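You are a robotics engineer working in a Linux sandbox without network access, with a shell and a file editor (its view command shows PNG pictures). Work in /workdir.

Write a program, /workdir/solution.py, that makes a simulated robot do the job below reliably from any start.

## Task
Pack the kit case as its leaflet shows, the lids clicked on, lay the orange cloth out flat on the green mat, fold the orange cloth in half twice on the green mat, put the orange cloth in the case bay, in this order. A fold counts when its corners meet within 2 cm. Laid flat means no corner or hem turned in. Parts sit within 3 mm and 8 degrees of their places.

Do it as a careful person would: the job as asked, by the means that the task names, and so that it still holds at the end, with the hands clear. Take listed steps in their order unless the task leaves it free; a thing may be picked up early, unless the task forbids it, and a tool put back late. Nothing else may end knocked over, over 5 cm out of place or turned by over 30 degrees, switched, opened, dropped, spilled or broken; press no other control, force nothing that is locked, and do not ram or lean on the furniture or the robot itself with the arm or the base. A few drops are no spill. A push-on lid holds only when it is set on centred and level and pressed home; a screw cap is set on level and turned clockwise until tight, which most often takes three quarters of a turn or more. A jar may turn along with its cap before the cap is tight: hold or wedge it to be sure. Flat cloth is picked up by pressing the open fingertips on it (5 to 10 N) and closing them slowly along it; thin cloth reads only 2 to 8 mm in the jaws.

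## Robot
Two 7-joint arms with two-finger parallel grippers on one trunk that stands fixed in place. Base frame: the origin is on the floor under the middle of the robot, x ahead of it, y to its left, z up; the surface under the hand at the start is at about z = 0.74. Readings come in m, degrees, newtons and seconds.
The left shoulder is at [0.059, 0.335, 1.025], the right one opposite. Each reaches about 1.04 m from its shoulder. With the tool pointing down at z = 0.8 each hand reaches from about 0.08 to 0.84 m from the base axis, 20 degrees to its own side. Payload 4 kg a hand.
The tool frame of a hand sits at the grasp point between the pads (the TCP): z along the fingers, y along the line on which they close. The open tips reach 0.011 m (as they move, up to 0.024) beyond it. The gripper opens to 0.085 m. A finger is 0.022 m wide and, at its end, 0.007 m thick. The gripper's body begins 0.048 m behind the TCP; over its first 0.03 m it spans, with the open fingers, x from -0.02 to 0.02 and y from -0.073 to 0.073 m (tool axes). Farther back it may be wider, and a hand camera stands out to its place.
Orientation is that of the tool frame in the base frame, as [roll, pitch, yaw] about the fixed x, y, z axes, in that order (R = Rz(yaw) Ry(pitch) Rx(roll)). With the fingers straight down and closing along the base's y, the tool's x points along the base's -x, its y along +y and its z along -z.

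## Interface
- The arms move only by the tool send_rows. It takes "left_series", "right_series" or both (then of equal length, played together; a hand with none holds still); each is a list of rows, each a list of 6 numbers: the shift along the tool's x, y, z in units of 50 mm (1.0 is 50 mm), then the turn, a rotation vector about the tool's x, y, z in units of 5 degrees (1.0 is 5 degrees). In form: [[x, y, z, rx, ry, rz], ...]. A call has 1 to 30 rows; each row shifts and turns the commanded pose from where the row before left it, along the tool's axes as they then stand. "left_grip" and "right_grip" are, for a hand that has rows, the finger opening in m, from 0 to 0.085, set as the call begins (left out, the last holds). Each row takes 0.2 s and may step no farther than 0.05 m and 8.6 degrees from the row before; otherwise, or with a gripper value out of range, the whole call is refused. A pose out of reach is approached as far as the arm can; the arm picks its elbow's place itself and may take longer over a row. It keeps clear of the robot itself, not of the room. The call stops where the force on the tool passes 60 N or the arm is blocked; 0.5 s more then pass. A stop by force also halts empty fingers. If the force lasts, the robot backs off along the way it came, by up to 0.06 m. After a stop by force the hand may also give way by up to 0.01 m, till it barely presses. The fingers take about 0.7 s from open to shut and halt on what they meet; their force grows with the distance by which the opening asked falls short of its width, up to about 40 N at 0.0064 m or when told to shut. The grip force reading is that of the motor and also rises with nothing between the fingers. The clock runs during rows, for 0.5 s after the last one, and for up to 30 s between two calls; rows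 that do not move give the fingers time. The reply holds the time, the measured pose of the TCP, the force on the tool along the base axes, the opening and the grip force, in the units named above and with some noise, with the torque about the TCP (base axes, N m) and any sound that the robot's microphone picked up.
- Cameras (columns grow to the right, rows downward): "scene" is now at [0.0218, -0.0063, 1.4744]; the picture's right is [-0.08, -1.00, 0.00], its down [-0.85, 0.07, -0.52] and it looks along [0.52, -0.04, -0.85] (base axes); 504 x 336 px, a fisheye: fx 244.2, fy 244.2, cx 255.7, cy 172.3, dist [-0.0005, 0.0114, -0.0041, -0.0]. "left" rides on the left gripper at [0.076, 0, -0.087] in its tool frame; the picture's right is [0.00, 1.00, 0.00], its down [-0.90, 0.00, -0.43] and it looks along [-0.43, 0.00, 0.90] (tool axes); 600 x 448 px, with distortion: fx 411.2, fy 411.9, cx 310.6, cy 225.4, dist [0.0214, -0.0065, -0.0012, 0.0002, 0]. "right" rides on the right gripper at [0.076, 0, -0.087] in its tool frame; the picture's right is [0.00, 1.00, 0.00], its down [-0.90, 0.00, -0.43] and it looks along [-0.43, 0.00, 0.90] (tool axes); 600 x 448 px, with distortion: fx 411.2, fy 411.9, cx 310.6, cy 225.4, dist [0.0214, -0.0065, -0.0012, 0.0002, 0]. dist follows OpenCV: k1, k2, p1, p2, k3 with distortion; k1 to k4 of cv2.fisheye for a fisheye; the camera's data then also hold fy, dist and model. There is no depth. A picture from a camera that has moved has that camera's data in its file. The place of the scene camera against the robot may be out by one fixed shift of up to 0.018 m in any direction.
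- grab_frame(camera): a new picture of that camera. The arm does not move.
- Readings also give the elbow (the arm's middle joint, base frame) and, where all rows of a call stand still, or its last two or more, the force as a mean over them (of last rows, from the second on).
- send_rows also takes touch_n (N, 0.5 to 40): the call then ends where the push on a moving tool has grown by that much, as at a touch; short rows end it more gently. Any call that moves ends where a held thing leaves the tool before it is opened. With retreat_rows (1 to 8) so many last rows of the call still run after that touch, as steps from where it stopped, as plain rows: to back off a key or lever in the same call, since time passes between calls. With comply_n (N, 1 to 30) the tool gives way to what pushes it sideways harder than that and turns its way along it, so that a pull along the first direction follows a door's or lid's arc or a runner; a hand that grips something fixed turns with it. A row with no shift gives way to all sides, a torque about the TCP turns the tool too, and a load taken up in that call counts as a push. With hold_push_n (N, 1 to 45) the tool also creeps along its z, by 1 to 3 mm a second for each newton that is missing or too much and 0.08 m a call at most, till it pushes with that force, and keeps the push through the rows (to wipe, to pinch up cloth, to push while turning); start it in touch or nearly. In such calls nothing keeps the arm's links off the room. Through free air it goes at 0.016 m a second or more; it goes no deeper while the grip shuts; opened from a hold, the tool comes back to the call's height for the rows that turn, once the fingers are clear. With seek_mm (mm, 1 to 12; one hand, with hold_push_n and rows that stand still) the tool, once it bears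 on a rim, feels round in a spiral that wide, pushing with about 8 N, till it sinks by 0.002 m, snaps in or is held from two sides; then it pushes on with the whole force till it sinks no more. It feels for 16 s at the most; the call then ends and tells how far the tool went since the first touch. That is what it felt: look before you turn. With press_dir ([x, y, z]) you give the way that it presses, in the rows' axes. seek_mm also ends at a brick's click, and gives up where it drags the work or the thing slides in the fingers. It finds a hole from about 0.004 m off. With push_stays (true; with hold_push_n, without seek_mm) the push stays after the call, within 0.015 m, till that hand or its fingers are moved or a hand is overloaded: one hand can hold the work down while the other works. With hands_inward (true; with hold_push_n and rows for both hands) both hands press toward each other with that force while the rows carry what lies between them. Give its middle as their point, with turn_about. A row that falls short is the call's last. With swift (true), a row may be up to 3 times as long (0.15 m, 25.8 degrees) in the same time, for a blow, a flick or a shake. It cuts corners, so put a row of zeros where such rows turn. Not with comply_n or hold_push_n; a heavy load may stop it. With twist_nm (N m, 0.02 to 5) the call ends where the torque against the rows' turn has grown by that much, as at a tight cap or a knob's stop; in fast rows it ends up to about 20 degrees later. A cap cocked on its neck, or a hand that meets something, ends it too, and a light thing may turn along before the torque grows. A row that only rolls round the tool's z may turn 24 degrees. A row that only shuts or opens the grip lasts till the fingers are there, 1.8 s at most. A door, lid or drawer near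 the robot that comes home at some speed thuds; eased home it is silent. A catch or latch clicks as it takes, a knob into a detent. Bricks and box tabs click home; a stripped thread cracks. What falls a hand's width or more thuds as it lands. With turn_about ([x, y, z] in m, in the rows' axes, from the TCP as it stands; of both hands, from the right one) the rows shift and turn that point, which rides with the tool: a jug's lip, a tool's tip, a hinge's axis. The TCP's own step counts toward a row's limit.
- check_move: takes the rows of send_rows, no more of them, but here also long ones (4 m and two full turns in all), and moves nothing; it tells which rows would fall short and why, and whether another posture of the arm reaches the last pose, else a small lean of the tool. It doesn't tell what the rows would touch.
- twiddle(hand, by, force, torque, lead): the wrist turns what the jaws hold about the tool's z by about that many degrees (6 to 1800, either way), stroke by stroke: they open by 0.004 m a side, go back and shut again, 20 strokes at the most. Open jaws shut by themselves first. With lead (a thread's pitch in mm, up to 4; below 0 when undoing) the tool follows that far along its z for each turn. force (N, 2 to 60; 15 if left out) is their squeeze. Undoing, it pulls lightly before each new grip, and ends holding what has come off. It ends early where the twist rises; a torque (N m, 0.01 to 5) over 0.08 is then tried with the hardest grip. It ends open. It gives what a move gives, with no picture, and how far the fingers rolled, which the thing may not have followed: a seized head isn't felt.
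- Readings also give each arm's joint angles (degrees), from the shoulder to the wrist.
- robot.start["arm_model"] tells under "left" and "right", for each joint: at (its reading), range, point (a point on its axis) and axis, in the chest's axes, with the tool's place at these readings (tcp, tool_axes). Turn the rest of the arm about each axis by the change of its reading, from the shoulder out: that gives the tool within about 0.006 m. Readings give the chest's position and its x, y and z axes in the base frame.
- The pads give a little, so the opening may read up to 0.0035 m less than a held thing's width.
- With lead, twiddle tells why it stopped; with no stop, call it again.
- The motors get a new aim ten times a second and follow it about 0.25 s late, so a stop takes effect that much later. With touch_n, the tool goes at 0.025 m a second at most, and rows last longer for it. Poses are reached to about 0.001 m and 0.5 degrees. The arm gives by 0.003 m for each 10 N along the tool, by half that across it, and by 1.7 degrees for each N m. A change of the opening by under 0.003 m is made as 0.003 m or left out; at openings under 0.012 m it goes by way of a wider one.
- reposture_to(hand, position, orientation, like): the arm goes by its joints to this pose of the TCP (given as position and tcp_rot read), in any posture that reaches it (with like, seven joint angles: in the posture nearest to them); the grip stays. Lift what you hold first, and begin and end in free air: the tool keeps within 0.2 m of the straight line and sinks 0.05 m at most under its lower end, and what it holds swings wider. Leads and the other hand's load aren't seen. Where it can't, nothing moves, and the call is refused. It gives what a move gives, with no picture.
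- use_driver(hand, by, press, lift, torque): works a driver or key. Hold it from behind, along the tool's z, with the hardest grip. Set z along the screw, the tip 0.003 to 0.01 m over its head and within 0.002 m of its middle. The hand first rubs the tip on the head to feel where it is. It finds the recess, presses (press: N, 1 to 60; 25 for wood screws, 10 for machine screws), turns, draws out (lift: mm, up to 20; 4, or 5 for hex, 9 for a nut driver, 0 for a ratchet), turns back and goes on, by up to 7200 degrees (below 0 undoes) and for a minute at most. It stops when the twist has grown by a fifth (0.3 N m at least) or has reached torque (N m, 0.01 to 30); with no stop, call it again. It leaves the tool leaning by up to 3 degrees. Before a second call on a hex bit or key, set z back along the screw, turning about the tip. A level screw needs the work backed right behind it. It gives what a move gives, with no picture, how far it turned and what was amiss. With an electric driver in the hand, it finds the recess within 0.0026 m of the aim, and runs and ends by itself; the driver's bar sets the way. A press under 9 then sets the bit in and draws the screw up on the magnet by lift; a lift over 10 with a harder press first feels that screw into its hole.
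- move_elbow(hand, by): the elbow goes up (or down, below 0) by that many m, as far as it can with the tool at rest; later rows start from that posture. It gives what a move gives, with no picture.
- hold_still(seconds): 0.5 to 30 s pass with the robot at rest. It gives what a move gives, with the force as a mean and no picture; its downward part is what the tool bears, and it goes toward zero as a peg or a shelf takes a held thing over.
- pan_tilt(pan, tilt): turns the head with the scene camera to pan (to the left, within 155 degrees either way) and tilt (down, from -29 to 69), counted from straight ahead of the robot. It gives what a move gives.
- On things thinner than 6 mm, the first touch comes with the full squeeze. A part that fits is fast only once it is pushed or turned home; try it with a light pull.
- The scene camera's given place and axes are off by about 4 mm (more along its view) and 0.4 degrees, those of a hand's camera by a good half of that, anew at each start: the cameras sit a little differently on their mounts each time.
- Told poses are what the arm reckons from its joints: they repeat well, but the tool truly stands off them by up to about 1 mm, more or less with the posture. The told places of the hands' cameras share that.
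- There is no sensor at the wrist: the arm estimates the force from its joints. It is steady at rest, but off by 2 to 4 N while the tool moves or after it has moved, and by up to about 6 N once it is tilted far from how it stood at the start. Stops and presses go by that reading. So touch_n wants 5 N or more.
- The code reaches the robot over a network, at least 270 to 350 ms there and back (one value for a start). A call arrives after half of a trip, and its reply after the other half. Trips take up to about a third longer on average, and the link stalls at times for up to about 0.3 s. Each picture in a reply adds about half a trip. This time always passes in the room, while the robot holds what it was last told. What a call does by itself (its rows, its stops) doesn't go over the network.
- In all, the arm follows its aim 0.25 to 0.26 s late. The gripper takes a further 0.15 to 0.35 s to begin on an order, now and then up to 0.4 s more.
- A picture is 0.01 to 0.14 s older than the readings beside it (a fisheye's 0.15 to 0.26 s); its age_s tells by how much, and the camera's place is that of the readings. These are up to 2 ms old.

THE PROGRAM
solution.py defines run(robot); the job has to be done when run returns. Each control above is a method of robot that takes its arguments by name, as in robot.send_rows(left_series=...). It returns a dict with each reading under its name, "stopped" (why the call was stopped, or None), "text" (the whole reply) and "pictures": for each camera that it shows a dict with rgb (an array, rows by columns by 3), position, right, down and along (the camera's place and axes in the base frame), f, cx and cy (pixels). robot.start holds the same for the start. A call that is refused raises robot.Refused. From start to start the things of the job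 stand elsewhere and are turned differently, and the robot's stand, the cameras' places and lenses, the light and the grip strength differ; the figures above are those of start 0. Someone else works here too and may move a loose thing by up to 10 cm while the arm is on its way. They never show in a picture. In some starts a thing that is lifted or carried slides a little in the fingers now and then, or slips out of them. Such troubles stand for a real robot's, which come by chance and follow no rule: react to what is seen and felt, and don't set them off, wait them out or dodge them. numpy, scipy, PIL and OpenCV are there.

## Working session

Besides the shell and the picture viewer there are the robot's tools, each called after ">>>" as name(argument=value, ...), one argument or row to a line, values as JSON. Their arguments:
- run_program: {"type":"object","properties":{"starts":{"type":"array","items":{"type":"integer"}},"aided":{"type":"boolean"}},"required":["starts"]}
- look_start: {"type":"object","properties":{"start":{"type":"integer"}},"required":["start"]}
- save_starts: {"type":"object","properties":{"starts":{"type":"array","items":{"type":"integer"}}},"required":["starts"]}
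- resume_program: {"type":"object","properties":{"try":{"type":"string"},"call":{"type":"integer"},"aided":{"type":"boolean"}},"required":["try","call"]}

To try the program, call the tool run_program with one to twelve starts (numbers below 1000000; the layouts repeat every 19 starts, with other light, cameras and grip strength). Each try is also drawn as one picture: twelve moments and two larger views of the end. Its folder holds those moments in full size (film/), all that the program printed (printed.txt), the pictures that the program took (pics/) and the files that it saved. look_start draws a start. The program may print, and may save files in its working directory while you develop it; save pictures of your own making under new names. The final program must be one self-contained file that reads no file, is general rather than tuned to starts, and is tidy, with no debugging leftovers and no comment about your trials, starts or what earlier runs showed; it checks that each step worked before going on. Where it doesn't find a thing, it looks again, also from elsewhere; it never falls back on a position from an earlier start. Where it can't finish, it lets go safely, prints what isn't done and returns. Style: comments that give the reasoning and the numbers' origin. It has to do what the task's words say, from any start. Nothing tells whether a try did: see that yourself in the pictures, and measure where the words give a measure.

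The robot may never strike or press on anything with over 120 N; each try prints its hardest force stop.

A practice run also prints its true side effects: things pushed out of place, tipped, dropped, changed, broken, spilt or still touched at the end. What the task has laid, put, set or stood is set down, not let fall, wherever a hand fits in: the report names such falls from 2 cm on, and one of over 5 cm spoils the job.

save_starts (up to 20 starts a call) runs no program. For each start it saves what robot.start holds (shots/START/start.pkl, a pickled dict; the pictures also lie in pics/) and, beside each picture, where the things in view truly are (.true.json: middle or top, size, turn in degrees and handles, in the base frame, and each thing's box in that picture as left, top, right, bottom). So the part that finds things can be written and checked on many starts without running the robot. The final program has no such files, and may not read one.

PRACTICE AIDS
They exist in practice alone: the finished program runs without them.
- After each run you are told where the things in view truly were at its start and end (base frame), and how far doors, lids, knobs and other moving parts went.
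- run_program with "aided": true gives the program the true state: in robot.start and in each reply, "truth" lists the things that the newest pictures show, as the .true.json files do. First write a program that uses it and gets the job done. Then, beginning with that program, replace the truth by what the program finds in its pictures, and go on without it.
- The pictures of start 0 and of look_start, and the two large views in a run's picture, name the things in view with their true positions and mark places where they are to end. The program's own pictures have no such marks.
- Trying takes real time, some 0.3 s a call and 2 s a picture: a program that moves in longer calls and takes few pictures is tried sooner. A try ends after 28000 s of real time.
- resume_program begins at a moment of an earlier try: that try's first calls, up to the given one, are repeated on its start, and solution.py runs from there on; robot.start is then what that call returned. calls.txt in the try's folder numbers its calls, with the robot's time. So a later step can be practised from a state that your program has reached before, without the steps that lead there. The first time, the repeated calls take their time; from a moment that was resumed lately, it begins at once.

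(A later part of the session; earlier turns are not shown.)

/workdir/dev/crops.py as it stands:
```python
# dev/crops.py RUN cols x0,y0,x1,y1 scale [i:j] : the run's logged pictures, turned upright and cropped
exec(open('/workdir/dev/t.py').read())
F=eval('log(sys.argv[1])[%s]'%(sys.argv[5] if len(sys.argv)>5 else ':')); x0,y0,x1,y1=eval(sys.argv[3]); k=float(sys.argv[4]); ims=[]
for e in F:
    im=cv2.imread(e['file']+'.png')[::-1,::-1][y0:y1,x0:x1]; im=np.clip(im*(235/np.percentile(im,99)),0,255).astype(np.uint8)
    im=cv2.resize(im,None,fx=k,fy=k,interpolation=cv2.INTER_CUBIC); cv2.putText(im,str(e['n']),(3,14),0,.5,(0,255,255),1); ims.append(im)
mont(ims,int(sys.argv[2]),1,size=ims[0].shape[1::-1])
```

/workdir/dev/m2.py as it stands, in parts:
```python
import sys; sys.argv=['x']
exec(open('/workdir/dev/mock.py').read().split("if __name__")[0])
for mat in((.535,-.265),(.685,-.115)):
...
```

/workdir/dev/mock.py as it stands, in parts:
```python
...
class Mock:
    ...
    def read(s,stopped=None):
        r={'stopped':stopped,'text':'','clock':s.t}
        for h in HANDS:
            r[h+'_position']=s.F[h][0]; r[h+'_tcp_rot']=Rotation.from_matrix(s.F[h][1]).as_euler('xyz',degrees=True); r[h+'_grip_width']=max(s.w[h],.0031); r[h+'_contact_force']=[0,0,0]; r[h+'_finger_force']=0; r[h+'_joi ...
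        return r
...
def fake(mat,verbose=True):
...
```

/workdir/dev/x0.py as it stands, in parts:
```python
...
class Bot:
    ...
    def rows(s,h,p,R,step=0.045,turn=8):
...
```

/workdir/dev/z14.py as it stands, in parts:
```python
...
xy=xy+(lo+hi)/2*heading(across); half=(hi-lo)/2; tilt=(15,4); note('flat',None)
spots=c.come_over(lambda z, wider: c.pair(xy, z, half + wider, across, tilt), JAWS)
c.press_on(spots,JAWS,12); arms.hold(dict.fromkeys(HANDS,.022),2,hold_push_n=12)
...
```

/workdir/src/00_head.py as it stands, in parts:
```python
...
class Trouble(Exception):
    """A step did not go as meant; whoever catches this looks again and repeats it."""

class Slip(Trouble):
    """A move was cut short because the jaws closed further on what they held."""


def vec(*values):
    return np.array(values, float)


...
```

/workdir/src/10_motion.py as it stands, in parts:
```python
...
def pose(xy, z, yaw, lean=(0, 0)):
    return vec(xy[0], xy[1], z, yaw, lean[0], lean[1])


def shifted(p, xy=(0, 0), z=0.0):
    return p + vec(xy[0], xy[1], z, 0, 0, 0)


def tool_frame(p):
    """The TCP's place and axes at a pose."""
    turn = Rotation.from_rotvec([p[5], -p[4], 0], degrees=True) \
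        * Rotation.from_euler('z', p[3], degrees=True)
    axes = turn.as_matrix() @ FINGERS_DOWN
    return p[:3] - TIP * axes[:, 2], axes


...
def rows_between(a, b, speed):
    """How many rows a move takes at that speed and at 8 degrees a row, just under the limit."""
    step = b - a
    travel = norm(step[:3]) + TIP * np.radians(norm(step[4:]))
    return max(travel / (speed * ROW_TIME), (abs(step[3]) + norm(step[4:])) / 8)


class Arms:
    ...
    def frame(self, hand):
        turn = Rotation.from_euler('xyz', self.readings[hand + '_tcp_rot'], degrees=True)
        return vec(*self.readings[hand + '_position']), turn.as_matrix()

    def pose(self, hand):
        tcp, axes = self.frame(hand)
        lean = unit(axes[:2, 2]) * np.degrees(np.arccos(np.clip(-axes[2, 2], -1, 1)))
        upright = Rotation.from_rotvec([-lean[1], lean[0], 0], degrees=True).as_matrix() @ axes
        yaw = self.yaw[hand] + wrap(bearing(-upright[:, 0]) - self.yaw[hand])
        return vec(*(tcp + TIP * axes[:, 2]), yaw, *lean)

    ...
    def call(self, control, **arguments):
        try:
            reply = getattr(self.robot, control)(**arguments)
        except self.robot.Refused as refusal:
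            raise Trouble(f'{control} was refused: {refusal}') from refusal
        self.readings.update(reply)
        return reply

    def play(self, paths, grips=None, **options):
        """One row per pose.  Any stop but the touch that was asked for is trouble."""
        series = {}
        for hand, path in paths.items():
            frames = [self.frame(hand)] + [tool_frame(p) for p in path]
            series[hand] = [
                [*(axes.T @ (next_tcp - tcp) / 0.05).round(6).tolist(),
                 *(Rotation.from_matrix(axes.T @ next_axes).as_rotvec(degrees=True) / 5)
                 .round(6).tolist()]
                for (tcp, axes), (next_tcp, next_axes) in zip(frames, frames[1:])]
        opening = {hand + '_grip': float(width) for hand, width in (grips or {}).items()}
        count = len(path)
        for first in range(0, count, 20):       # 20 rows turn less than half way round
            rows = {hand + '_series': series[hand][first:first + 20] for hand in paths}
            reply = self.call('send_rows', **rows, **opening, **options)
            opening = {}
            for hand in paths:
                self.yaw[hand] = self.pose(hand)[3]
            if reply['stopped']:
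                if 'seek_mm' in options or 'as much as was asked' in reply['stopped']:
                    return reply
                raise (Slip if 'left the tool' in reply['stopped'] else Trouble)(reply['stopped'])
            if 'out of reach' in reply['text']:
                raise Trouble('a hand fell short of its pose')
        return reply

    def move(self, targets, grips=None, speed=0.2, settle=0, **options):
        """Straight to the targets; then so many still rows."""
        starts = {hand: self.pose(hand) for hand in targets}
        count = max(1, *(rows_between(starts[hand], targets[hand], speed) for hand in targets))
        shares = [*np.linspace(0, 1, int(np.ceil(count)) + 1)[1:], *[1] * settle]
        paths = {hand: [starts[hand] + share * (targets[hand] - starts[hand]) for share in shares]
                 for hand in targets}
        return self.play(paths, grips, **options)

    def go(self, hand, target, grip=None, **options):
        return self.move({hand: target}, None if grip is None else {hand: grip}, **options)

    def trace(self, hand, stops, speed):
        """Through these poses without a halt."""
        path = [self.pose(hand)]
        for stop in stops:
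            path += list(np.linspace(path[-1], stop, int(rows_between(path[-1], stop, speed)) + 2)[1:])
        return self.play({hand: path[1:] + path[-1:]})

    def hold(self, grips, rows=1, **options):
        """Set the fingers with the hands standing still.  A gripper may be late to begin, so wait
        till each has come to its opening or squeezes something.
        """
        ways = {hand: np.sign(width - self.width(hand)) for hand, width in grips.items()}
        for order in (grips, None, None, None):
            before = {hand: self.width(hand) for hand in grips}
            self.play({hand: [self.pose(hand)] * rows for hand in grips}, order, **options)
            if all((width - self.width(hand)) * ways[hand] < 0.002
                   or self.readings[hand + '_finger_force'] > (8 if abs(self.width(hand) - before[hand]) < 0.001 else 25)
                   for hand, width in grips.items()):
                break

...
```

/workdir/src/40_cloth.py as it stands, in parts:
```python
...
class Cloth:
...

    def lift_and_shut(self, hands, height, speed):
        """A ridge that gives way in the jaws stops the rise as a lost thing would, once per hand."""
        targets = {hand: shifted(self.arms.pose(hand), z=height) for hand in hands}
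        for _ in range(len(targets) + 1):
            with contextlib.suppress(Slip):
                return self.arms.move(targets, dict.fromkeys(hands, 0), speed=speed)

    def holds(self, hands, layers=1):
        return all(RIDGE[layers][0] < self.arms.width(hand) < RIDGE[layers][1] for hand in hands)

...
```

View /workdir/v/a.png

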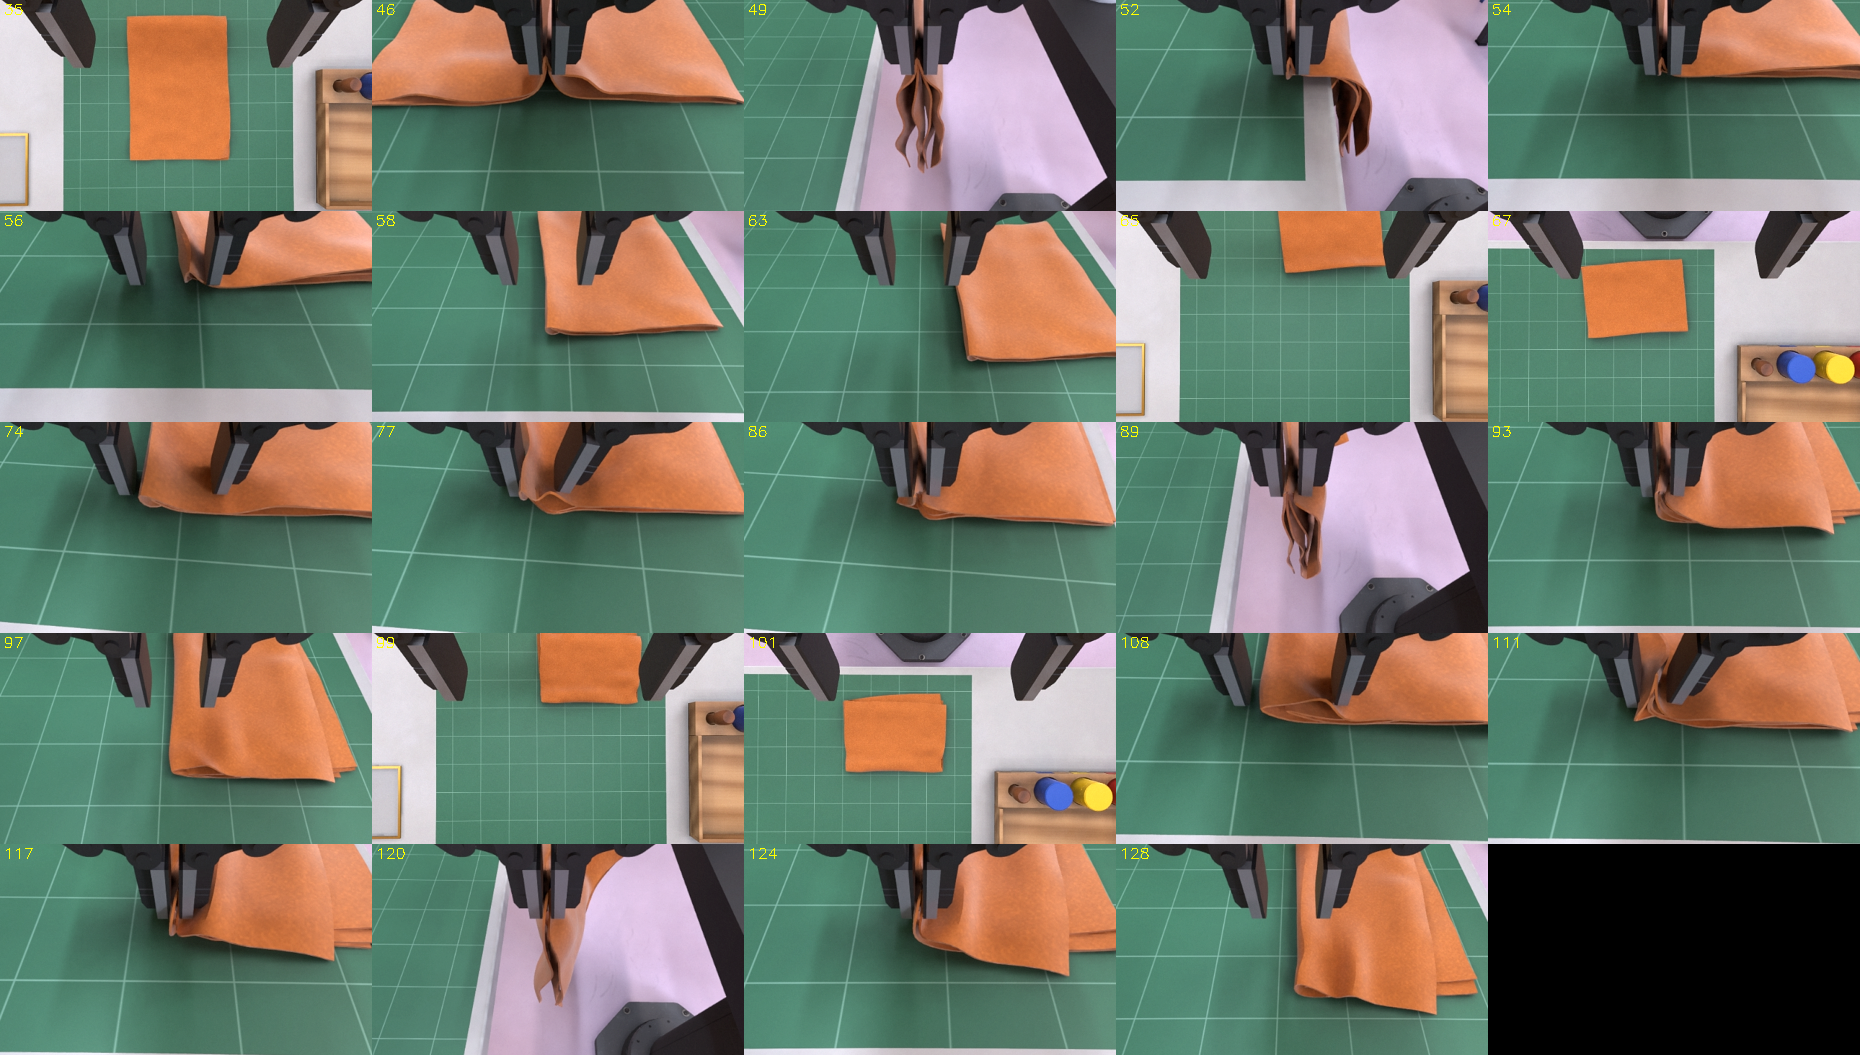

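```bash
cd /workdir; python - <<'E'
p='src/10_motion.py'; s=open(p).read()
a=s.index('    def move(self'); b=s.index('    def go(self')
s=s[:a]+'''    def move(self, targets, grips=None, speed=0.2, settle=0, **options):
        """Straight to the targets; then so many still rows.

        Cloth that gives way in closing jaws stops the move as a lost thing would, once per hand.
        """
        for last_try in (False, False, True):
            starts = {hand: self.pose(hand) for hand in targets}
            count = max(1, *(rows_between(starts[hand], targets[hand], speed) for hand in targets))
            shares = [*np.linspace(0, 1, int(np.ceil(count)) + 1)[1:], *[1] * settle]
            paths = {hand: [starts[hand] + share * (targets[hand] - starts[hand]) for share in shares]
                     for hand in targets}
            try:
                return self.play(paths, grips, **options)
            except Slip:
                if last_try or not grips:
                    raise

'''+s[b:]
s=s.replace('''            self.play({hand: [self.pose(hand)] * rows for hand in grips}, order, **options)
''','''            with contextlib.suppress(Slip):
                self.play({hand: [self.pose(hand)] * rows for hand in grips}, order, **options)
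''')
open(p,'w').write(s)
p='src/40_cloth.py'; s=open(p).read()
a=s.index('    def lift_and_shut'); b=s.index('    def holds(')
s=s[:a]+'''    def lift_and_shut(self, hands, height, speed):
        self.arms.move({hand: shifted(self.arms.pose(hand), z=height) for hand in hands},
                       dict.fromkeys(hands, 0), speed=speed)

'''+s[b:]
open(p,'w').write(s)
E
tail -8 runs/065_start87/log.txt | cut -c1-150; python dev/mk.py 047_start87 dev/zz.py
```

```text
41 l 0.6576 -0.0394 0.7418 270 0 -15 F -1.1 1.7 8.4 w 0.0465 1.7 q 24 64 -1 51 -13 57 -108 t 644.9 260 {'hold_push_n': 12} 
41 r 0.6567 -0.1868 0.7385 -270 -0 4 F -4.1 -1.1 11.9 w 0.0469 2.9 q 24 59 27 69 -32 58 -80 t 644.9 260 {'hold_push_n': 12} 
42 l 0.6578 -0.0419 0.7442 270 0 -15 F -0.8 1.1 11.7 w 0.0199 1.5 q 24 64 -1 51 -13 57 -108 t 647.4 271 {'hold_push_n': 12} 
42 r 0.6576 -0.1860 0.7411 -270 0 4 F -1.9 -0.5 12.4 w 0.0185 1.6 q 24 58 27 69 -32 58 -80 t 647.4 271 {'hold_push_n': 12} 
43 l 0.6557 -0.0396 0.7446 270 -0 -14 F 0.6 -0.7 0.4 w 0.0199 0.4 q 25 64 -1 51 -13 58 -108 t 649.1 278  
43 r 0.6557 -0.1866 0.7424 -270 -0 4 F 0.1 -0.4 -0.4 w 0.0178 0.0 q 24 58 27 69 -32 59 -81 t 649.1 278  
44 l 0.6561 -0.0397 0.7451 270 -0 -14 F 1.0 -0.7 1.3 w 0.008 4.7 q 25 64 -1 51 -13 58 -108 t 650.0 283  ['stopped in row 1 (right hand): the held thin
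44 r 0.6557 -0.1864 0.7426 -270 -0 4 F 0.1 -0.1 -0.4 w 0.0035 30.2 q 24 58 27 69 -32 59 -81 t 650.0 283  
built ['87']
```

>>> resume_program(
  try="047_start87",
  call=262,
  aided=true,
)

```text
start 87: the program crashed; ended at 645 s after 43 calls; force stops 0; side effects: hk cloth is still touched; picture: runs/066_start87/film.png
truly, at the start (base frame, m): red parts pot middle [0.528, 0.214, 0.761], turned 57.0 degrees; yellow parts pot middle [0.546, 0.348, 0.761], turned -93.0 degrees; blue parts pot middle [0.58, 0.284, 0.761], turned -90.0 degrees; dark pusher middle [0.566, 0.15, 0.768], turned 63.0 degrees; red pot lid middle [0.47, 0.31, 0.748], turned -169.0 degrees; yellow pot lid middle [0.526, 0.034, 0.748], turned 76.0 degrees; blue pot lid middle [0.473, 0.395, 0.748], turned -108.0 degrees; orange cloth middle [0.778, -0.089, 0.761], its own corners [[0.681, -0.073, 0.759], [0.744, -0.186, 0.742], [0.75, -0.146, 0.745], [0.816, 0.002, 0.741]], 22% lying open; green mat top [0.685, -0.115, 0.74], turned -90.0 degrees; case bay top [0.771, 0.25, 0.746], turned -90.0 degrees; kit case middle [0.745, 0.25, 0.755], turned -90.0 degrees; black lock pack middle [0.645, 0.52, 0.748], turned -86.0 degrees
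truly, at the end (base frame, m): red parts pot middle [0.657, 0.335, 0.767], turned 59.0 degrees; yellow parts pot middle [0.657, 0.275, 0.767], turned -160.0 degrees; blue parts pot middle [0.657, 0.215, 0.767], turned -168.0 degrees; dark pusher middle [0.657, 0.159, 0.774], turned 12.0 degrees; red pot lid middle [0.657, 0.335, 0.79], turned -170.0 degrees; yellow pot lid middle [0.657, 0.275, 0.79], turned 75.0 degrees; blue pot lid middle [0.657, 0.215, 0.79], turned -108.0 degrees; orange cloth middle [0.658, -0.113, 0.743], its own corners [[0.539, -0.03, 0.742], [0.772, -0.03, 0.745], [0.781, -0.03, 0.741], [0.541, -0.03, 0.741]], 47% lying open; green mat top [0.685, -0.115, 0.74], turned -90.0 degrees; case bay top [0.771, 0.25, 0.746], turned -90.0 degrees; kit case middle [0.745, 0.251, 0.755], turned -90.0 degrees; clear case lid middle [0.8, -0.472, 0.751], turned -90.0 degrees
Traceback (most recent call last):
  File "solution.py", line 1805, in run
    arms.move({h:shifted(arms.pose(h),z=GIVE*12+.004) for h in HANDS},speed=.02,settle=1); arms.hold(dict.fromkeys(HANDS,0),2); say('GRIP',[arms.width(h) for h in HANDS]); c.lift_and_shut(HANDS,.02,.05); note('pinched')
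    ~~~~~~~~~^^^^^^^^^^^^^^^^^^^^^^^^^^^^^^^^^^^^^^^^^^^^^^^^^^^^^^^^^^^^^^^^^^^^^^^^^^^^
  File "solution.py", line 201, in move
    return self.play(paths, grips, **options)
           ~~~~~~~~~^^^^^^^^^^^^^^^^^^^^^^^^^
  File "solution.py", line 184, in play
    raise (Slip if 'left the tool' in reply['stopped'] else Trouble)(reply['stopped'])
<run_path>.Slip: stopped in row 4 (right hand): the held thing left the tool; the commanded pose is now the measured one
```

```bash
cd /workdir; grep -h "NOTE\|GRIP\|SHEET" runs/066_start87/log.txt; python dev/crops.py 066_start87 4 60,60,600,360 0.85 4:
```

```text
SHEET 1.005 [ 0.6578 -0.1141] 0.2 [0.354  0.2551] 0.0078
GRIP [0.0028, 0.0024]
SHEET 0.504 [ 0.5748 -0.0861] -89.7 [0.2546 0.178 ] 0.0032
SHEET 0.506 [ 0.6564 -0.1138] 0.6 [0.2564 0.1775] 0.0033
NOTE 35 flat         at 658 -28 741 -128  -1   1 | -127  -2   0 | 127   2   0 | 123  -1   3 top 13 spread 255Traceback (most recent call last):
  File "/workdir/dev/crops.py", line 7, in <module>
    mont(ims,int(sys.argv[2]),1,size=ims[0].shape[1::-1])
                                     ~~~^^^
IndexError: list index out of range
```

```bash
cd /workdir; tail -6 runs/066_start87/log.txt | cut -c1-150; python - <<'E'
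p='src/00_head.py'; s=open(p).read()
a=s.index('class Slip'); b=s.index('def vec(')
s=s[:a]+s[b:]; open(p,'w').write(s)
p='src/10_motion.py'; s=open(p).read()
a=s.index('    def play(self'); b=s.index('    def go(self')
s=s[:a]+'''    def play(self, paths, grips=None, slips=0, **options):
        """One row per pose.  Any stop but the touch that was asked for is trouble.

        A stop for a lost thing also comes when cloth merely settles in the jaws.  The move then
        goes on from the nearest pose, and the jaws' reading tells afterwards which it was.
        """
        series = {}
        for hand, path in paths.items():
            frames = [self.frame(hand)] + [tool_frame(p) for p in path]
            series[hand] = [
                [*(axes.T @ (next_tcp - tcp) / 0.05).round(6).tolist(),
                 *(Rotation.from_matrix(axes.T @ next_axes).as_rotvec(degrees=True) / 5)
                 .round(6).tolist()]
                for (tcp, axes), (next_tcp, next_axes) in zip(frames, frames[1:])]
        opening = {hand + '_grip': float(width) for hand, width in (grips or {}).items()}
        count = len(path)
        for first in range(0, count, 20):       # 20 rows turn less than half way round
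            rows = {hand + '_series': series[hand][first:first + 20] for hand in paths}
            reply = self.call('send_rows', **rows, **opening, **options)
            opening = {}
            for hand in paths:
                self.yaw[hand] = self.pose(hand)[3]
            if 'left the tool' in (reply['stopped'] or '') and slips < 3:
                row = min(range(first, min(first + 20, count)), key=lambda row: sum(
                    rows_between(self.pose(hand), paths[hand][row], 0.2) for hand in paths))
                return self.play({hand: paths[hand][row:] for hand in paths}, grips, slips + 1, **options)
            if reply['stopped']:
                if 'as much as was asked' in reply['stopped']:
                    return reply
                raise Trouble(reply['stopped'])
            if 'out of reach' in reply['text']:
                raise Trouble('a hand fell short of its pose')
        return reply

    def move(self, targets, grips=None, speed=0.2, settle=0, **options):
        """Straight to the targets; then so many still rows."""
        starts = {hand: self.pose(hand) for hand in targets}
        count = max(1, *(rows_between(starts[hand], targets[hand], speed) for hand in targets))
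        shares = [*np.linspace(0, 1, int(np.ceil(count)) + 1)[1:], *[1] * settle]
        paths = {hand: [starts[hand] + share * (targets[hand] - starts[hand]) for share in shares]
                 for hand in targets}
        return self.play(paths, grips, **options)

'''+s[b:]
s=s.replace('''            with contextlib.suppress(Slip):
                self.play({hand: [self.pose(hand)] * rows for hand in grips}, order, **options)
''','''            self.play({hand: [self.pose(hand)] * rows for hand in grips}, order, **options)
''')
open(p,'w').write(s)
E
grep -n "Slip\|seek_mm" src/*.py dev/zz.py; python dev/mk.py 047_start87 dev/zz.py; cat dev/mock.py | head -50
```

```text
41 l 0.6584 -0.0396 0.7420 270 0 -15 F 0.1 1.9 11.6 w 0.0465 1.9 q 24 64 -1 52 -15 57 -107 t 640.9 270 {'hold_push_n': 12} 
41 r 0.6580 -0.1851 0.7386 -270 0 4 F -3.2 -1.8 11.5 w 0.0469 1.8 q 25 59 29 68 -34 59 -80 t 640.9 270 {'hold_push_n': 12} 
42 l 0.6578 -0.0420 0.7445 270 1 -16 F 0.0 -0.7 11.1 w 0.0199 1.3 q 24 64 -1 52 -15 56 -107 t 643.4 283 {'hold_push_n': 12} 
42 r 0.6583 -0.1847 0.7412 -270 0 4 F -2.9 -0.7 12.6 w 0.0189 1.6 q 25 59 29 69 -34 59 -80 t 643.4 283 {'hold_push_n': 12} 
43 l 0.6573 -0.0396 0.7464 270 0 -15 F -0.1 -2.1 -0.6 w 0.0196 0.0 q 24 64 -1 52 -15 57 -107 t 645.2 292  ['stopped in row 4 (right hand): the held th
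43 r 0.6562 -0.1853 0.7424 -270 0 4 F -0.7 -0.1 -1.3 w 0.0224 0.4 q 25 58 29 69 -34 59 -80 t 645.2 292  
built ['87']
exec(open('/workdir/dev/t.py').read())
class FakeKit:
    def __init__(s,case): s.case=case
    def find_case(s): pass
class Mock:
    class Refused(Exception): pass
    def __init__(s,verbose=False):
        s.F={h:tool_frame(Arms.rest(h)) for h in HANDS}; s.w={h:.085 for h in HANDS}; s.t=0; s.n=0; s.start=s.read(); s.verbose=verbose; s.paths=[]; s.span=.35
    def read(s,stopped=None):
        r={'stopped':stopped,'text':'','clock':s.t}
        for h in HANDS:
            r[h+'_position']=s.F[h][0]; r[h+'_tcp_rot']=Rotation.from_matrix(s.F[h][1]).as_euler('xyz',degrees=True); r[h+'_grip_width']=max(s.w[h],.0031); r[h+'_contact_force']=[0,0,0]; r[h+'_finger_force']=0; r[h+'_joint angles']=[0]*7
        return r
    def send_rows(s,**a):
        s.n+=1; stopped=None; N=max(len(a.get(h+'_series',[])) for h in HANDS); assert 1<=N<=30
        for h in HANDS:
            if h+'_grip' in a: s.w[h]=a[h+'_grip']; assert h+'_series' in a
        for k in range(N):
            for h in HANDS:
                if h+'_series' not in a: continue
                r=np.array(a[h+'_series'][k]); assert norm(r[:3])<=1 and norm(r[3:])*5<=8.6,(h,r)
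                p,R=s.F[h]; s.F[h]=(p+R@r[:3]*.05,R@Rotation.from_rotvec(r[3:]*5,degrees=True).as_matrix())
                if 'touch_n' in a and (s.F[h][0]+TIP*s.F[h][1][:,2])[2]<.7415: stopped='as much as was asked'
            if 'touch_n' in a and len([h for h in HANDS if h+'_series' in a])==2 and norm(s.F['left'][0]-s.F['right'][0])>s.span: stopped='as much as was asked'; s.span=.2
            s.t+=.2; s.paths.append(dict(s.F))
            if stopped: break
        s.t+=.85
        return s.read(stopped)
def fake(mat,verbose=True):
    m=Mock(); arms=Arms(m); arms.yaw={h:180.*SIDE[h] for h in HANDS}; eyes=Eyes(arms); eyes.look=lambda c:None
    play=arms.play
    def p(paths,*a,**k):
        r=play(paths,*a,**k)
        if verbose and len(next(iter(paths.values())))>2: print(m.n,round(m.t),len(next(iter(paths.values()))),*[h[0]+' %.3f %.3f %.3f %.0f %.0f %.0f'%tuple(arms.pose(h))+' r%.0f'%yaw_room(h,arms.pose(h)) for h in paths],k or '')
        return r
    arms.play=p
    return m,Cloth(arms,eyes,vec(*mat),FakeKit(Case(vec(*mat)+(.06,.365),0)))
if __name__=='__main__':
    mat=vec(*eval(sys.argv[1])); m,c=fake(mat); e=c.edge
    cs={'left':Corner(mat+(.03,.06),-60,.9,0),'right':Corner(mat+(.1,-.06),110,.9,0)}
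    class O:
        def corners(s): return list(cs.values())
    c.outline=lambda *a:O(); m.span=.23
    O.middle=mat-(.03,0); O.points=O.middle+rectangle(CLOTH); O.chord=lambda s,xy,w:(0.005,.09)
    c.spread(dict(cs)); print('turn'); c.turn(O(),-100); c.turn(O(),100); print('drape'); c.drape(O(),25)
    O.halving_line=lambda s,sheet,along:(sheet.xy,along+90)
    if len(sys.argv)>2:
        S=Sheet(vec(c.edge+.215,mat[1]+.01),1.,CLOTH,0); print('f1'); c.fold_once(O(),S)
        print('f2'); c.fold_again(O(),Sheet(vec(c.edge+.18,mat[1]+.05),bearing(mat)+25,vec(.253,.1755),0)); print('stow'); c.stow(Sheet(vec(c.edge+.15,mat[1]+.06),-89,CLOTH/2,0)); c.put_down()
```

```bash
cd /workdir; cat > dev/m3.py <<'E'
__name__='x'; exec(open('/workdir/dev/mock.py').read())
mat=vec(.685,-.115); m,c=fake(mat); arms=c.arms; note=lambda *a:None
body=open(sys.argv[1]).read(); body=body[body.index('spots=c.come_over'):]
xy=mat-(.03,0); half=.074; across=90; tilt=(15,4)
exec(body)
E
python dev/m3.py dev/z14.py | cut -c1-140 | tail -22
```

```text
5 10 6 r 0.655 -0.189 0.740 -270 0 4 r66 {'touch_n': 5}
6 11 3 l 0.655 -0.041 0.740 270 0 -15 r48 r 0.655 -0.189 0.740 -270 0 4 r66 {'hold_push_n': 12}
8 14 4 l 0.655 -0.041 0.751 270 0 -15 r48 r 0.655 -0.189 0.751 -270 0 4 r66 
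GRIP [0.0031, 0.0031]
13 20 3 l 0.655 -0.041 0.771 270 0 -15 r48 r 0.655 -0.189 0.771 -270 0 4 r66 
14 22 5 l 0.655 -0.041 0.897 270 0 -15 r48 r 0.655 -0.189 0.897 -270 0 4 r66 
15 25 11 l 0.380 0.029 0.882 270 -18 -15 r36 r 0.380 -0.119 0.882 -270 -18 4 r46 
16 28 8 l 0.420 0.029 0.749 270 -18 -15 r40 r 0.420 -0.119 0.749 -270 -18 4 r49 
17 32 16 l 0.617 0.029 0.749 270 -18 -15 r51 r 0.617 -0.119 0.749 -270 -18 4 r59 
19 38 19 l 0.614 0.029 0.757 270 50 -15 r51 r 0.614 -0.119 0.757 -270 50 4 r59 
20 40 7 l 0.617 0.029 0.752 270 0 -15 r51 r 0.617 -0.119 0.752 -270 0 4 r59 
21 42 4 l 0.623 0.029 0.756 270 0 -15 r52 r 0.623 -0.119 0.756 -270 0 4 r59 
22 43 3 l 0.623 0.029 0.800 270 0 -15 r52 r 0.623 -0.119 0.800 -270 0 4 r59 
23 45 5 l 0.617 0.059 0.785 270 0 -15 r54 r 0.617 -0.089 0.785 -270 0 4 r56 
25 48 6 l 0.625 0.029 0.746 270 -6 -15 r52 r 0.625 -0.119 0.746 -270 -6 4 r59 
GRIP [0.0031, 0.0031]
32 57 3 l 0.619 0.029 0.766 270 -6 -15 r51 r 0.619 -0.119 0.766 -270 -6 4 r59 
33 59 6 l 0.557 0.029 0.900 270 -0 -15 r48 r 0.557 -0.119 0.900 -270 0 4 r57 
34 62 7 l 0.380 0.029 0.882 270 -0 -15 r36 r 0.380 -0.119 0.882 -270 0 4 r46 
35 64 8 l 0.420 0.029 0.757 270 -0 -15 r40 r 0.420 -0.119 0.757 -270 0 4 r49 
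36 68 16 l 0.617 0.029 0.757 270 -0 -15 r51 r 0.617 -0.119 0.757 -270 -0 4 r59 
38 71 4 l 0.642 0.029 0.769 270 -0 -15 r52 r 0.642 -0.119 0.769 -270 -0 4 r60 
```

>>> resume_program(
  try="047_start87",
  call=262,
  aided=true,
)

```text
start 87: the program ran to its end; ended at 694 s after 72 calls; force stops 0; side effects: none; picture: runs/067_start87/film.png
truly, at the start (base frame, m): red parts pot middle [0.528, 0.214, 0.761], turned 57.0 degrees; yellow parts pot middle [0.546, 0.348, 0.761], turned -93.0 degrees; blue parts pot middle [0.58, 0.284, 0.761], turned -90.0 degrees; dark pusher middle [0.566, 0.15, 0.768], turned 63.0 degrees; red pot lid middle [0.47, 0.31, 0.748], turned -169.0 degrees; yellow pot lid middle [0.526, 0.034, 0.748], turned 76.0 degrees; blue pot lid middle [0.473, 0.395, 0.748], turned -108.0 degrees; orange cloth middle [0.778, -0.089, 0.761], its own corners [[0.681, -0.073, 0.759], [0.744, -0.186, 0.742], [0.75, -0.146, 0.745], [0.816, 0.002, 0.741]], 22% lying open; green mat top [0.685, -0.115, 0.74], turned -90.0 degrees; case bay top [0.771, 0.25, 0.746], turned -90.0 degrees; kit case middle [0.745, 0.25, 0.755], turned -90.0 degrees; black lock pack middle [0.645, 0.52, 0.748], turned -86.0 degrees
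truly, at the end (base frame, m): red parts pot middle [0.657, 0.335, 0.767], turned 59.0 degrees; yellow parts pot middle [0.657, 0.275, 0.767], turned -160.0 degrees; blue parts pot middle [0.657, 0.215, 0.767], turned -168.0 degrees; dark pusher middle [0.657, 0.159, 0.774], turned 12.0 degrees; red pot lid middle [0.657, 0.335, 0.79], turned -170.0 degrees; yellow pot lid middle [0.657, 0.275, 0.79], turned 75.0 degrees; blue pot lid middle [0.657, 0.215, 0.79], turned -108.0 degrees; orange cloth middle [0.546, -0.067, 0.746], its own corners [[0.504, 0.038, 0.745], [0.504, 0.041, 0.743], [0.436, -0.088, 0.741], [0.438, -0.084, 0.747]], 32% lying open; green mat top [0.685, -0.115, 0.74], turned -90.0 degrees; case bay top [0.771, 0.25, 0.746], turned -90.0 degrees; kit case middle [0.745, 0.251, 0.755], turned -90.0 degrees; clear case lid middle [0.8, -0.472, 0.751], turned -90.0 degrees
```

```bash
cd /workdir; grep -h "NOTE\|GRIP\|SHEET" runs/067_start87/log.txt; python dev/crops.py 067_start87 4 60,60,600,360 0.85 4:
```

```text
SHEET 1.005 [ 0.6574 -0.1142] 0.2 [0.3538 0.2555] 0.0078
GRIP [0.0028, 0.0024]
SHEET 0.505 [ 0.5752 -0.0863] -89.6 [0.2553 0.1777] 0.0026
SHEET 0.507 [ 0.6561 -0.1136] 0.7 [0.257  0.1775] 0.0031
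NOTE 35 flat         at 658 -27 741 -128  -1   1 | -126  -2   0 | 126   2   0 | 122  -1   3 top 13 spread 255
GRIP [0.0021, 0.0024]
NOTE 47 pinched      at 659 -33 741 -108   4   0 | -117  -1   0 | 117   1   0 | 106   1   4 top 42 spread 234
NOTE 50 hang         at 376 -66 696   3 101  68 | -13  -1   2 |  13   1  -2 |   3  98  66 top 148 spread 123
NOTE 53 laid 0.749 18 at 438 -86 744  66 126   1 |   2   2   3 |  -2  -2  -3 |  66 128  -1 top 31 spread 146
NOTE 55 loose        at 438 -86 744  66 126   0 |   2   2   3 |  -2  -2  -3 |  66 128  -1 top 31 spread 146
NOTE 57 creased      at 438 -86 744  66 124   1 |   2   2   3 |  -2  -2  -3 |  66 127  -1 top 27 spread 146
NOTE 62 clear        at 438 -86 744  66 124   1 |   2   2   3 |  -2  -2  -3 |  66 127  -1 top 31 spread 146
NOTE 65 astride      at 438 -86 744  66 124   1 |   2   2   3 |  -2  -2  -3 |  66 127  -1 top 31 spread 146
NOTE 67 w 0.030      at 438 -86 744  66 124   1 |   2   2   3 |  -2  -2  -3 |  66 127  -1 top 31 spread 146
NOTE 69 w 0.015      at 438 -86 744  66 124   1 |   2   2   3 |  -2  -2  -3 |  66 127  -1 top 31 spread 146
GRIP [0.0, 0.0]
NOTE 72 regrip       at 437 -86 744  67 124   1 |   1   2   3 |  -1  -2  -3 |  67 127  -1 top 31 spread 146
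```

```bash
cd /workdir; cat dev/crops.py; cat dev/ph.py; grep -h " pic left" runs/063_start87/log.txt | head -3 | cut -c1-40; grep -h " pic left" runs/067_start87/log.txt | head -2| cut -c1-40; grep -h " pic left" runs/061_start87/log.txt | head -4| cut -c1-40; for r in runs/059_*; do echo $r $(grep -h "GRIP\|TROUBLE" $r/log.txt | tail -6 | cut -c1-28 | tr '\n' ' '); done; sed -n 1,110p src/20_vision.py
```

```text
# dev/crops.py RUN cols x0,y0,x1,y1 scale [i:j] : the run's logged pictures, turned upright and cropped
exec(open('/workdir/dev/t.py').read())
F=eval('log(sys.argv[1])[%s]'%(sys.argv[5] if len(sys.argv)>5 else ':')); x0,y0,x1,y1=eval(sys.argv[3]); k=float(sys.argv[4]); ims=[]
for e in F:
    im=cv2.imread(e['file']+'.png')[::-1,::-1][y0:y1,x0:x1]; im=np.clip(im*(235/np.percentile(im,99)),0,255).astype(np.uint8)
    im=cv2.resize(im,None,fx=k,fy=k,interpolation=cv2.INTER_CUBIC); cv2.putText(im,str(e['n']),(3,14),0,.5,(0,255,255),1); ims.append(im)
mont(ims,int(sys.argv[2]),1,size=ims[0].shape[1::-1])
# true corners (mm, relative to their mean at each picture) from the last fold on
exec(open('/workdir/dev/t.py').read())
for run in sys.argv[1:]:
    rows=[];P=None
    for l in open(f'/workdir/runs/{run}/log.txt'):
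        w=l.split()
        if len(w)>12 and w[1]=='l': P=vec(*map(float,w[2:5]))
        if len(w)>3 and w[1]=='pic' and '[[' in l: rows.append((int(w[0]),np.array(eval(l[l.index('[['):l.index(']]')+2])),P))
    rows=[r for r in rows if r[0]>230 and np.ptp(r[1],axis=0).max()<.06]
    order=np.argsort(rows[0][1][:,1]*0+np.arange(4))
    print(run)
    for n,C,P in rows:
        o=P if norm(P-C.mean(0))<.15 else np.r_[C[:,:2].min(0),.74]
        print('  ',n,'hand' if o is P else '    ',' | '.join('%4.0f %4.0f %4.0f'%tuple((c-o)*1000) for c in C))
42 pic left 351_left [[0.542, -0.032, 0.
44 pic left 353_left [[0.541, -0.031, 0.
48 pic left 358_left [[0.551, -0.03, 0.7
47 pic left 357_left [[0.551, -0.029, 0.
50 pic left 360_left [[0.379, 0.035, 0.7
44 pic left 354_left [[0.531, -0.029, 0.
46 pic left 356_left [[0.55, -0.03, 0.74
50 pic left 360_left [[0.55, -0.03, 0.74
52 pic left 362_left [[0.655, -0.033, 0.
runs/059_start100 GRIP [0.0029, 0.0045] TROUBLE the pinch did not ta GRIP [0.0029, 0.0038] TROUBLE the pinch did not ta GRIP [0.0051, 0.0045] GRIP [0.0032, 0.0045]
runs/059_start101 GRIP [0.0032] GRIP [0.0043] GRIP [0.0085, 0.0023] TROUBLE stopped in row 2 (le GRIP [0.0088, 0.0029] GRIP [0.0032, 0.0032]
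runs/059_start103 GRIP [0.0051] GRIP [0.0056, 0.0024] GRIP [0.0024, 0.0032] TROUBLE the pinch did not ta GRIP [0.004, 0.0032] GRIP [0.0056, 0.0061]
runs/059_start105 GRIP [0.0028, 0.0028] GRIP [0.0036, 0.0044] GRIP [0.002, 0.0056] TROUBLE the fingers did not GRIP [0.0024, 0.01] TROUBLE the fingers did not
runs/059_start106 GRIP [0.0028] GRIP [0.0041] GRIP [0.0024, 0.0088] GRIP [0.0028, 0.0043] TROUBLE the pinch did not ta TROUBLE stopped in row 7 (ri
runs/059_start108 GRIP [0.0031, 0.0037] GRIP [0.0, 0.0037] TROUBLE the fingers did not GRIP [0.0, 0.0037] TROUBLE the fingers did not GRIP [0.0024, 0.0031]
runs/059_start109 TROUBLE stopped in row 3 (le GRIP [0.0072] GRIP [0.002] GRIP [0.0023, 0.0023] GRIP [0.0032, 0.0043] GRIP [0.0043, 0.0041]
runs/059_start111 GRIP [0.0043, 0.0068] GRIP [0.0023, 0.004] TROUBLE the fingers did not GRIP [0.0023, 0.004] TROUBLE the fingers did not GRIP [0.0023, 0.0036]
runs/059_start96 TROUBLE stopped in row 2 (le GRIP [0.0023, 0.0085] GRIP [0.0029, 0.0036] TROUBLE the pinch did not ta GRIP [0.0043, 0.0036] GRIP [0.0072, 0.004]
runs/059_start97 GRIP [0.0022] GRIP [0.0] GRIP [0.0033] GRIP [0.0022, 0.0022] GRIP [0.0044, 0.0037] GRIP [0.0089, 0.0033]
runs/059_start98 GRIP [0.0068] GRIP [0.0064, 0.0024] GRIP [0.0024, 0.0024] TROUBLE the pinch did not ta GRIP [0.004, 0.0035] GRIP [0.0035, 0.0033]
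runs/059_start99 GRIP [0.0029] GRIP [0.0024] GRIP [0.0029, 0.0024] GRIP [0.0024, 0.0029] TROUBLE the pinch did not ta GRIP [0.0048, 0.0031]
# ---------------------------------------------------------------------------------- pictures
# A colour is (hue, half width of its hue band, least saturation), with room for a colour cast.

COLOURS = {'red': (-2, 11, 0.45), 'yellow': (45, 10, 0.55), 'blue': (224, 25, 0.40),
           'green': (148, 35, 0.18), 'cloth': (19, 13, 0.36), 'wood': (24, 16, 0.30),
           'dark': (15, 13, 0.25)}
GRID = 0.05                                 # pitch of the lines printed on the mat
MAT = vec(0.46, 0.41)


def finger_reach(width):
    """How far the fingertips stand beyond the TCP: they swing on 57 mm links."""
    return TIP - 0.057 * (1 - np.cos(np.arcsin((width / 2 - 0.005) / 0.057)))


class View:
    """A picture and its camera.  fix is a shift and a turn of the camera along its own axes."""

    def __init__(self, picture, fix=np.zeros(6)):
        self.rgb = np.ascontiguousarray(picture['rgb'], np.uint8)
        self.told = vec(*picture['position']), np.array(
            [picture[axis] for axis in ('right', 'down', 'along')], float).T
        self.focal = vec(picture['f'], picture.get('fy', picture['f']))
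        self.centre = vec(picture['cx'], picture['cy'])
        self.dist = vec(*picture.get('dist', [0] * 5))
        self.fisheye = picture.get('model') == 'fisheye'
        self.smooth = cv2.GaussianBlur(self.rgb.astype(np.float32) / 255, (0, 0), 0.7)
        self.hue, self.saturation, self.value = cv2.split(
            cv2.cvtColor(self.smooth, cv2.COLOR_RGB2HSV))
        self.clear = np.ones(self.value.shape, np.uint8)
        self.correct(fix)

    def correct(self, fix):
        origin, axes = self.told
        self.origin = origin + axes @ fix[:3]
        self.axes = axes @ Rotation.from_rotvec(fix[3:]).as_matrix()

    def hide_fingers(self, tcp, axes, width):
        """Mark what the hand's own fingers cover: each pad and the links that widen behind it."""
        reach, inner = finger_reach(width), width / 2

        def box(half, across, along):
            return list(itertools.product((-half, half), across, along))

        pad = box(0.012, (inner + 0.0005, inner + 0.009), (reach + 0.001, reach - 0.039))
        knuckle = box(0.014, (inner + 0.006, inner + 0.021), (reach - 0.022, reach - 0.045))
        links = box(0.021, (0.03, inner + 0.04), (-0.045, -0.055))
        for corners, side in itertools.product((pad, pad[2:4] + pad[6:] + knuckle, knuckle + links), (1, -1)):
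            pixels = self.pixels(tcp + vec(*corners) * (1, side, 1) @ axes.T)
            cv2.fillConvexPoly(self.clear, cv2.convexHull(pixels.round().astype(np.int32)), 0)

    def pixels(self, points):
        local = (points - self.origin) @ self.axes
        flat = local[..., :2] / np.maximum(local[..., 2:], 1e-3)
        flat = flat * np.minimum(1, (30 if self.fisheye else 1.6) / (norm(flat)[..., None] + 1e-9))
        x, y = flat[..., 0], flat[..., 1]
        r2 = x * x + y * y + 1e-12
        if self.fisheye:
            angle = np.arctan(np.sqrt(r2))
            bent = angle * np.polyval([*self.dist[3::-1], 1], angle ** 2)
            return flat * (bent / np.sqrt(r2))[..., None] * self.focal + self.centre
        k1, k2, p1, p2, k3 = self.dist
        radial = 1 + r2 * (k1 + r2 * (k2 + r2 * k3))
        return np.stack([x * radial + 2 * p1 * x * y + p2 * (r2 + 2 * x * x),
                         y * radial + 2 * p2 * x * y + p1 * (r2 + 2 * y * y)], -1) \
            * self.focal + self.centre

    def rays(self, pixels):
        """Directions in the camera's own axes."""
        flat = ((np.asarray(pixels, float) - self.centre) / self.focal).reshape(-1, 1, 2)
        straighten = cv2.fisheye.undistortPoints if self.fisheye else cv2.undistortPoints
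        return at_height(straighten(flat, np.eye(3), self.dist).reshape(-1, 2), 1.0)

    def hit(self, rays, z=TABLE):
        """Where rays meet the level z."""
        ways = rays @ self.axes.T
        return self.origin[:2] + ways[:, :2] * ((z - self.origin[2]) / np.minimum(ways[:, 2], -1e-3))[:, None]

    def colour(self, name):
        hue, band, least = COLOURS[name]
        return ((abs(wrap(self.hue - hue)) < band) & (self.saturation > least)
                & (self.value > 0.08) & (self.clear > 0)).astype(np.uint8)

    def gradients(self):
        """The colour gradient's squares and product, summed over the three channels."""
        soft = cv2.GaussianBlur(self.smooth, (0, 0), 0.7)
        gy, gx = np.gradient(soft, axis=(0, 1)) / (soft.max(2, keepdims=True) + 0.15)
        return np.stack([(gx * gx).sum(2), (gx * gy).sum(2), (gy * gy).sum(2)], -1) \
            * self.clear[..., None]

    def edge(self, pixels, normals):
        """How clear an edge runs across each normal, 0 to 1; grain alone gives about 0.2."""
        nx, ny = normals.T
        weights = np.stack([nx * nx, 2 * nx * ny, ny * ny], -1).astype(np.float32)
        square = (self.sample(self.gradients, pixels) * weights).sum(-1)
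        slope = np.sqrt(np.maximum(square, 0))
        return slope / (slope + 0.025)

    def sees(self, points):
        return self.sample(self.clear, self.pixels(points).reshape(1, -1, 2))[0] > 0.9

    @staticmethod
    def sample(image, pixels):
        """The image at those pixels (an array of rows by columns by 2); zero outside it."""
        return cv2.remap(image.astype(np.float32), pixels.astype(np.float32), None, cv2.INTER_LINEAR)


class Plan:
    """A raster over the bench: rows run along x, columns along y."""
```

```bash
cd /workdir; python - <<'E'
import cv2,numpy as np
F=['063_start87/pics/351_left','063_start87/pics/358_left','064_start87/pics/356_left','067_start87/pics/357_left','061_start87/pics/354_left','061_start87/pics/356_left']
import glob
ims=[]
for f in F:
    g=glob.glob('runs/'+f+'.png') or sorted(glob.glob('runs/'+f.split('pics')[0]+'pics/35*_left.png'))
    im=cv2.imread(g[0])[::-1,::-1][60:280,130:450]; im=np.clip(im*(235/np.percentile(im,99)),0,255).astype(np.uint8); ims.append(cv2.resize(im,None,fx=1.7,fy=1.7))
cv2.imwrite('v/a.png',np.vstack([np.hstack(ims[:3]),np.hstack(ims[3:])]))
E
grep -h "NOTE" runs/061_start87/log.txt | head -8; sed -n '/^3[89] /,/^48 /p' runs/067_start87/log.txt | cut -c1-120
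```

```text
NOTE F1 [[483.0, -212.0, 742.0], [488.0, 40.0, 744.0], [486.0, 47.0, 741.0], [483.0, -209.0, 741.0]]
NOTE turned [[529.0, -30.0, 742.0], [779.0, -28.0, 744.0], [784.0, -25.0, 741.0], [532.0, -29.0, 741.0]]
NOTE cross [ 0.65574434 -0.11331909] -0.08668089373976307 0.08845891715349011
NOTE 37 flat         at 658 -27 741 -129  -3   1 | -126  -2   0 | 126   2   0 | 121  -1   3 top 13 spread 255
NOTE 44 pressed      at 660 -26 741 -128  -2   1 | -126  -2   0 | 126   2   0 | 120  -2   3 top 13 spread 254
NOTE 46 closed       at 662 -27 741 -112  -3   0 | -108  -2   0 | 108   2   0 | 102  -1   3 top 29 spread 221
NOTE 50 pinched      at 660 -27 741 -110  -3   0 | -106  -2   0 | 106   2   0 |  98   0   3 top 42 spread 215
NOTE 52 hang         at 658 -31 782  -4  -2   8 |  -2  -3   0 |   2   3  -0 |  18   1  16 top 176 spread 25
38 l 0.6556 -0.0372 0.7587 270 0 -15 F 1.5 -0.5 0.0 w 0.0458 0.1 q 24 62 -2 52 -13 58 -109 t 634.8 251  
38 r 0.6566 -0.1869 0.7593 -270 -0 4 F -0.7 -0.2 -0.8 w 0.0465 0.1 q 25 57 29 68 -33 61 -81 t 634.8 251  
39 l 0.6562 -0.0378 0.7427 270 0 -15 F 1.0 -0.3 2.8 w 0.0458 0.5 q 24 64 -2 52 -13 57 -108 t 636.8 257 {'touch_n': 5} ["
40 r 0.6570 -0.1868 0.7387 -270 -0 4 F -0.2 -0.1 0.1 w 0.0465 0.4 q 25 59 29 69 -33 59 -80 t 639.0 266 {'touch_n': 5} ["
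41 l 0.6574 -0.0394 0.7421 270 0 -15 F 0.7 1.9 9.3 w 0.0465 1.7 q 24 64 -2 52 -13 57 -108 t 641.4 275 {'hold_push_n': 12
41 r 0.6590 -0.1861 0.7386 -270 0 4 F -1.6 -1.0 11.7 w 0.0458 2.2 q 25 59 29 68 -33 59 -80 t 641.4 275 {'hold_push_n': 1
42 l 0.6575 -0.0423 0.7450 270 0 -15 F -1.3 0.3 11.8 w 0.0199 1.3 q 24 64 -2 52 -13 56 -108 t 643.9 288 {'hold_push_n': 
42 r 0.6591 -0.1856 0.7410 -270 0 4 F -0.6 0.2 11.7 w 0.0189 1.7 q 25 59 29 68 -33 59 -80 t 643.9 288 {'hold_push_n': 12
43 l 0.6563 -0.0394 0.7460 270 0 -15 F 0.8 -0.4 -1.2 w 0.0196 0.0 q 24 64 -2 53 -13 56 -108 t 645.8 296  ['stopped in ro
43 r 0.6561 -0.1859 0.7423 -270 -0 4 F 0.4 0.4 -1.3 w 0.0217 0.0 q 25 58 29 69 -33 59 -80 t 645.8 296  
44 l 0.6575 -0.0426 0.7559 270 0 -16 F -0.1 -0.4 -1.6 w 0.0224 0.2 q 24 63 -2 52 -13 57 -108 t 647.5 303  
44 r 0.6588 -0.1858 0.7520 -270 0 4 F 0.0 -0.2 -1.6 w 0.0217 0.1 q 25 58 29 68 -33 60 -81 t 647.5 303  
45 l 0.6575 -0.0427 0.7559 270 0 -16 F -0.1 -0.5 -1.7 w 0.0021 37.5 q 24 63 -2 52 -13 57 -108 t 649.2 310  
45 r 0.6588 -0.1858 0.7522 -270 0 4 F 0.0 -0.1 -1.3 w 0.0024 38.1 q 25 58 29 68 -33 60 -81 t 649.2 310  
GRIP [0.0021, 0.0024]
46 l 0.6573 -0.0423 0.7761 270 0 -16 F 0.0 -0.8 -2.0 w 0.0021 38.3 q 24 61 -2 51 -13 59 -109 t 650.6 321  
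46 r 0.6590 -0.1856 0.7728 -270 0 4 F -0.1 -0.4 -1.1 w 0.0024 38.0 q 25 56 29 68 -32 62 -81 t 650.6 321  
47 pic left 357_left [[0.551, -0.029, 0.741], [0.765, -0.032, 0.745], [0.776, -0.032, 0.741], [0.542, -0.034, 0.741]] 0.
NOTE 47 pinched      at 659 -33 741 -108   4   0 | -117  -1   0 | 117   1   0 | 106   1   4 top 42 spread 234
48 l 0.6550 -0.0391 0.8972 270 0 -15 F 0.3 -3.3 -1.0 w 0.0021 37.7 q 25 55 0 41 -13 76 -113 t 653.1 343  
```

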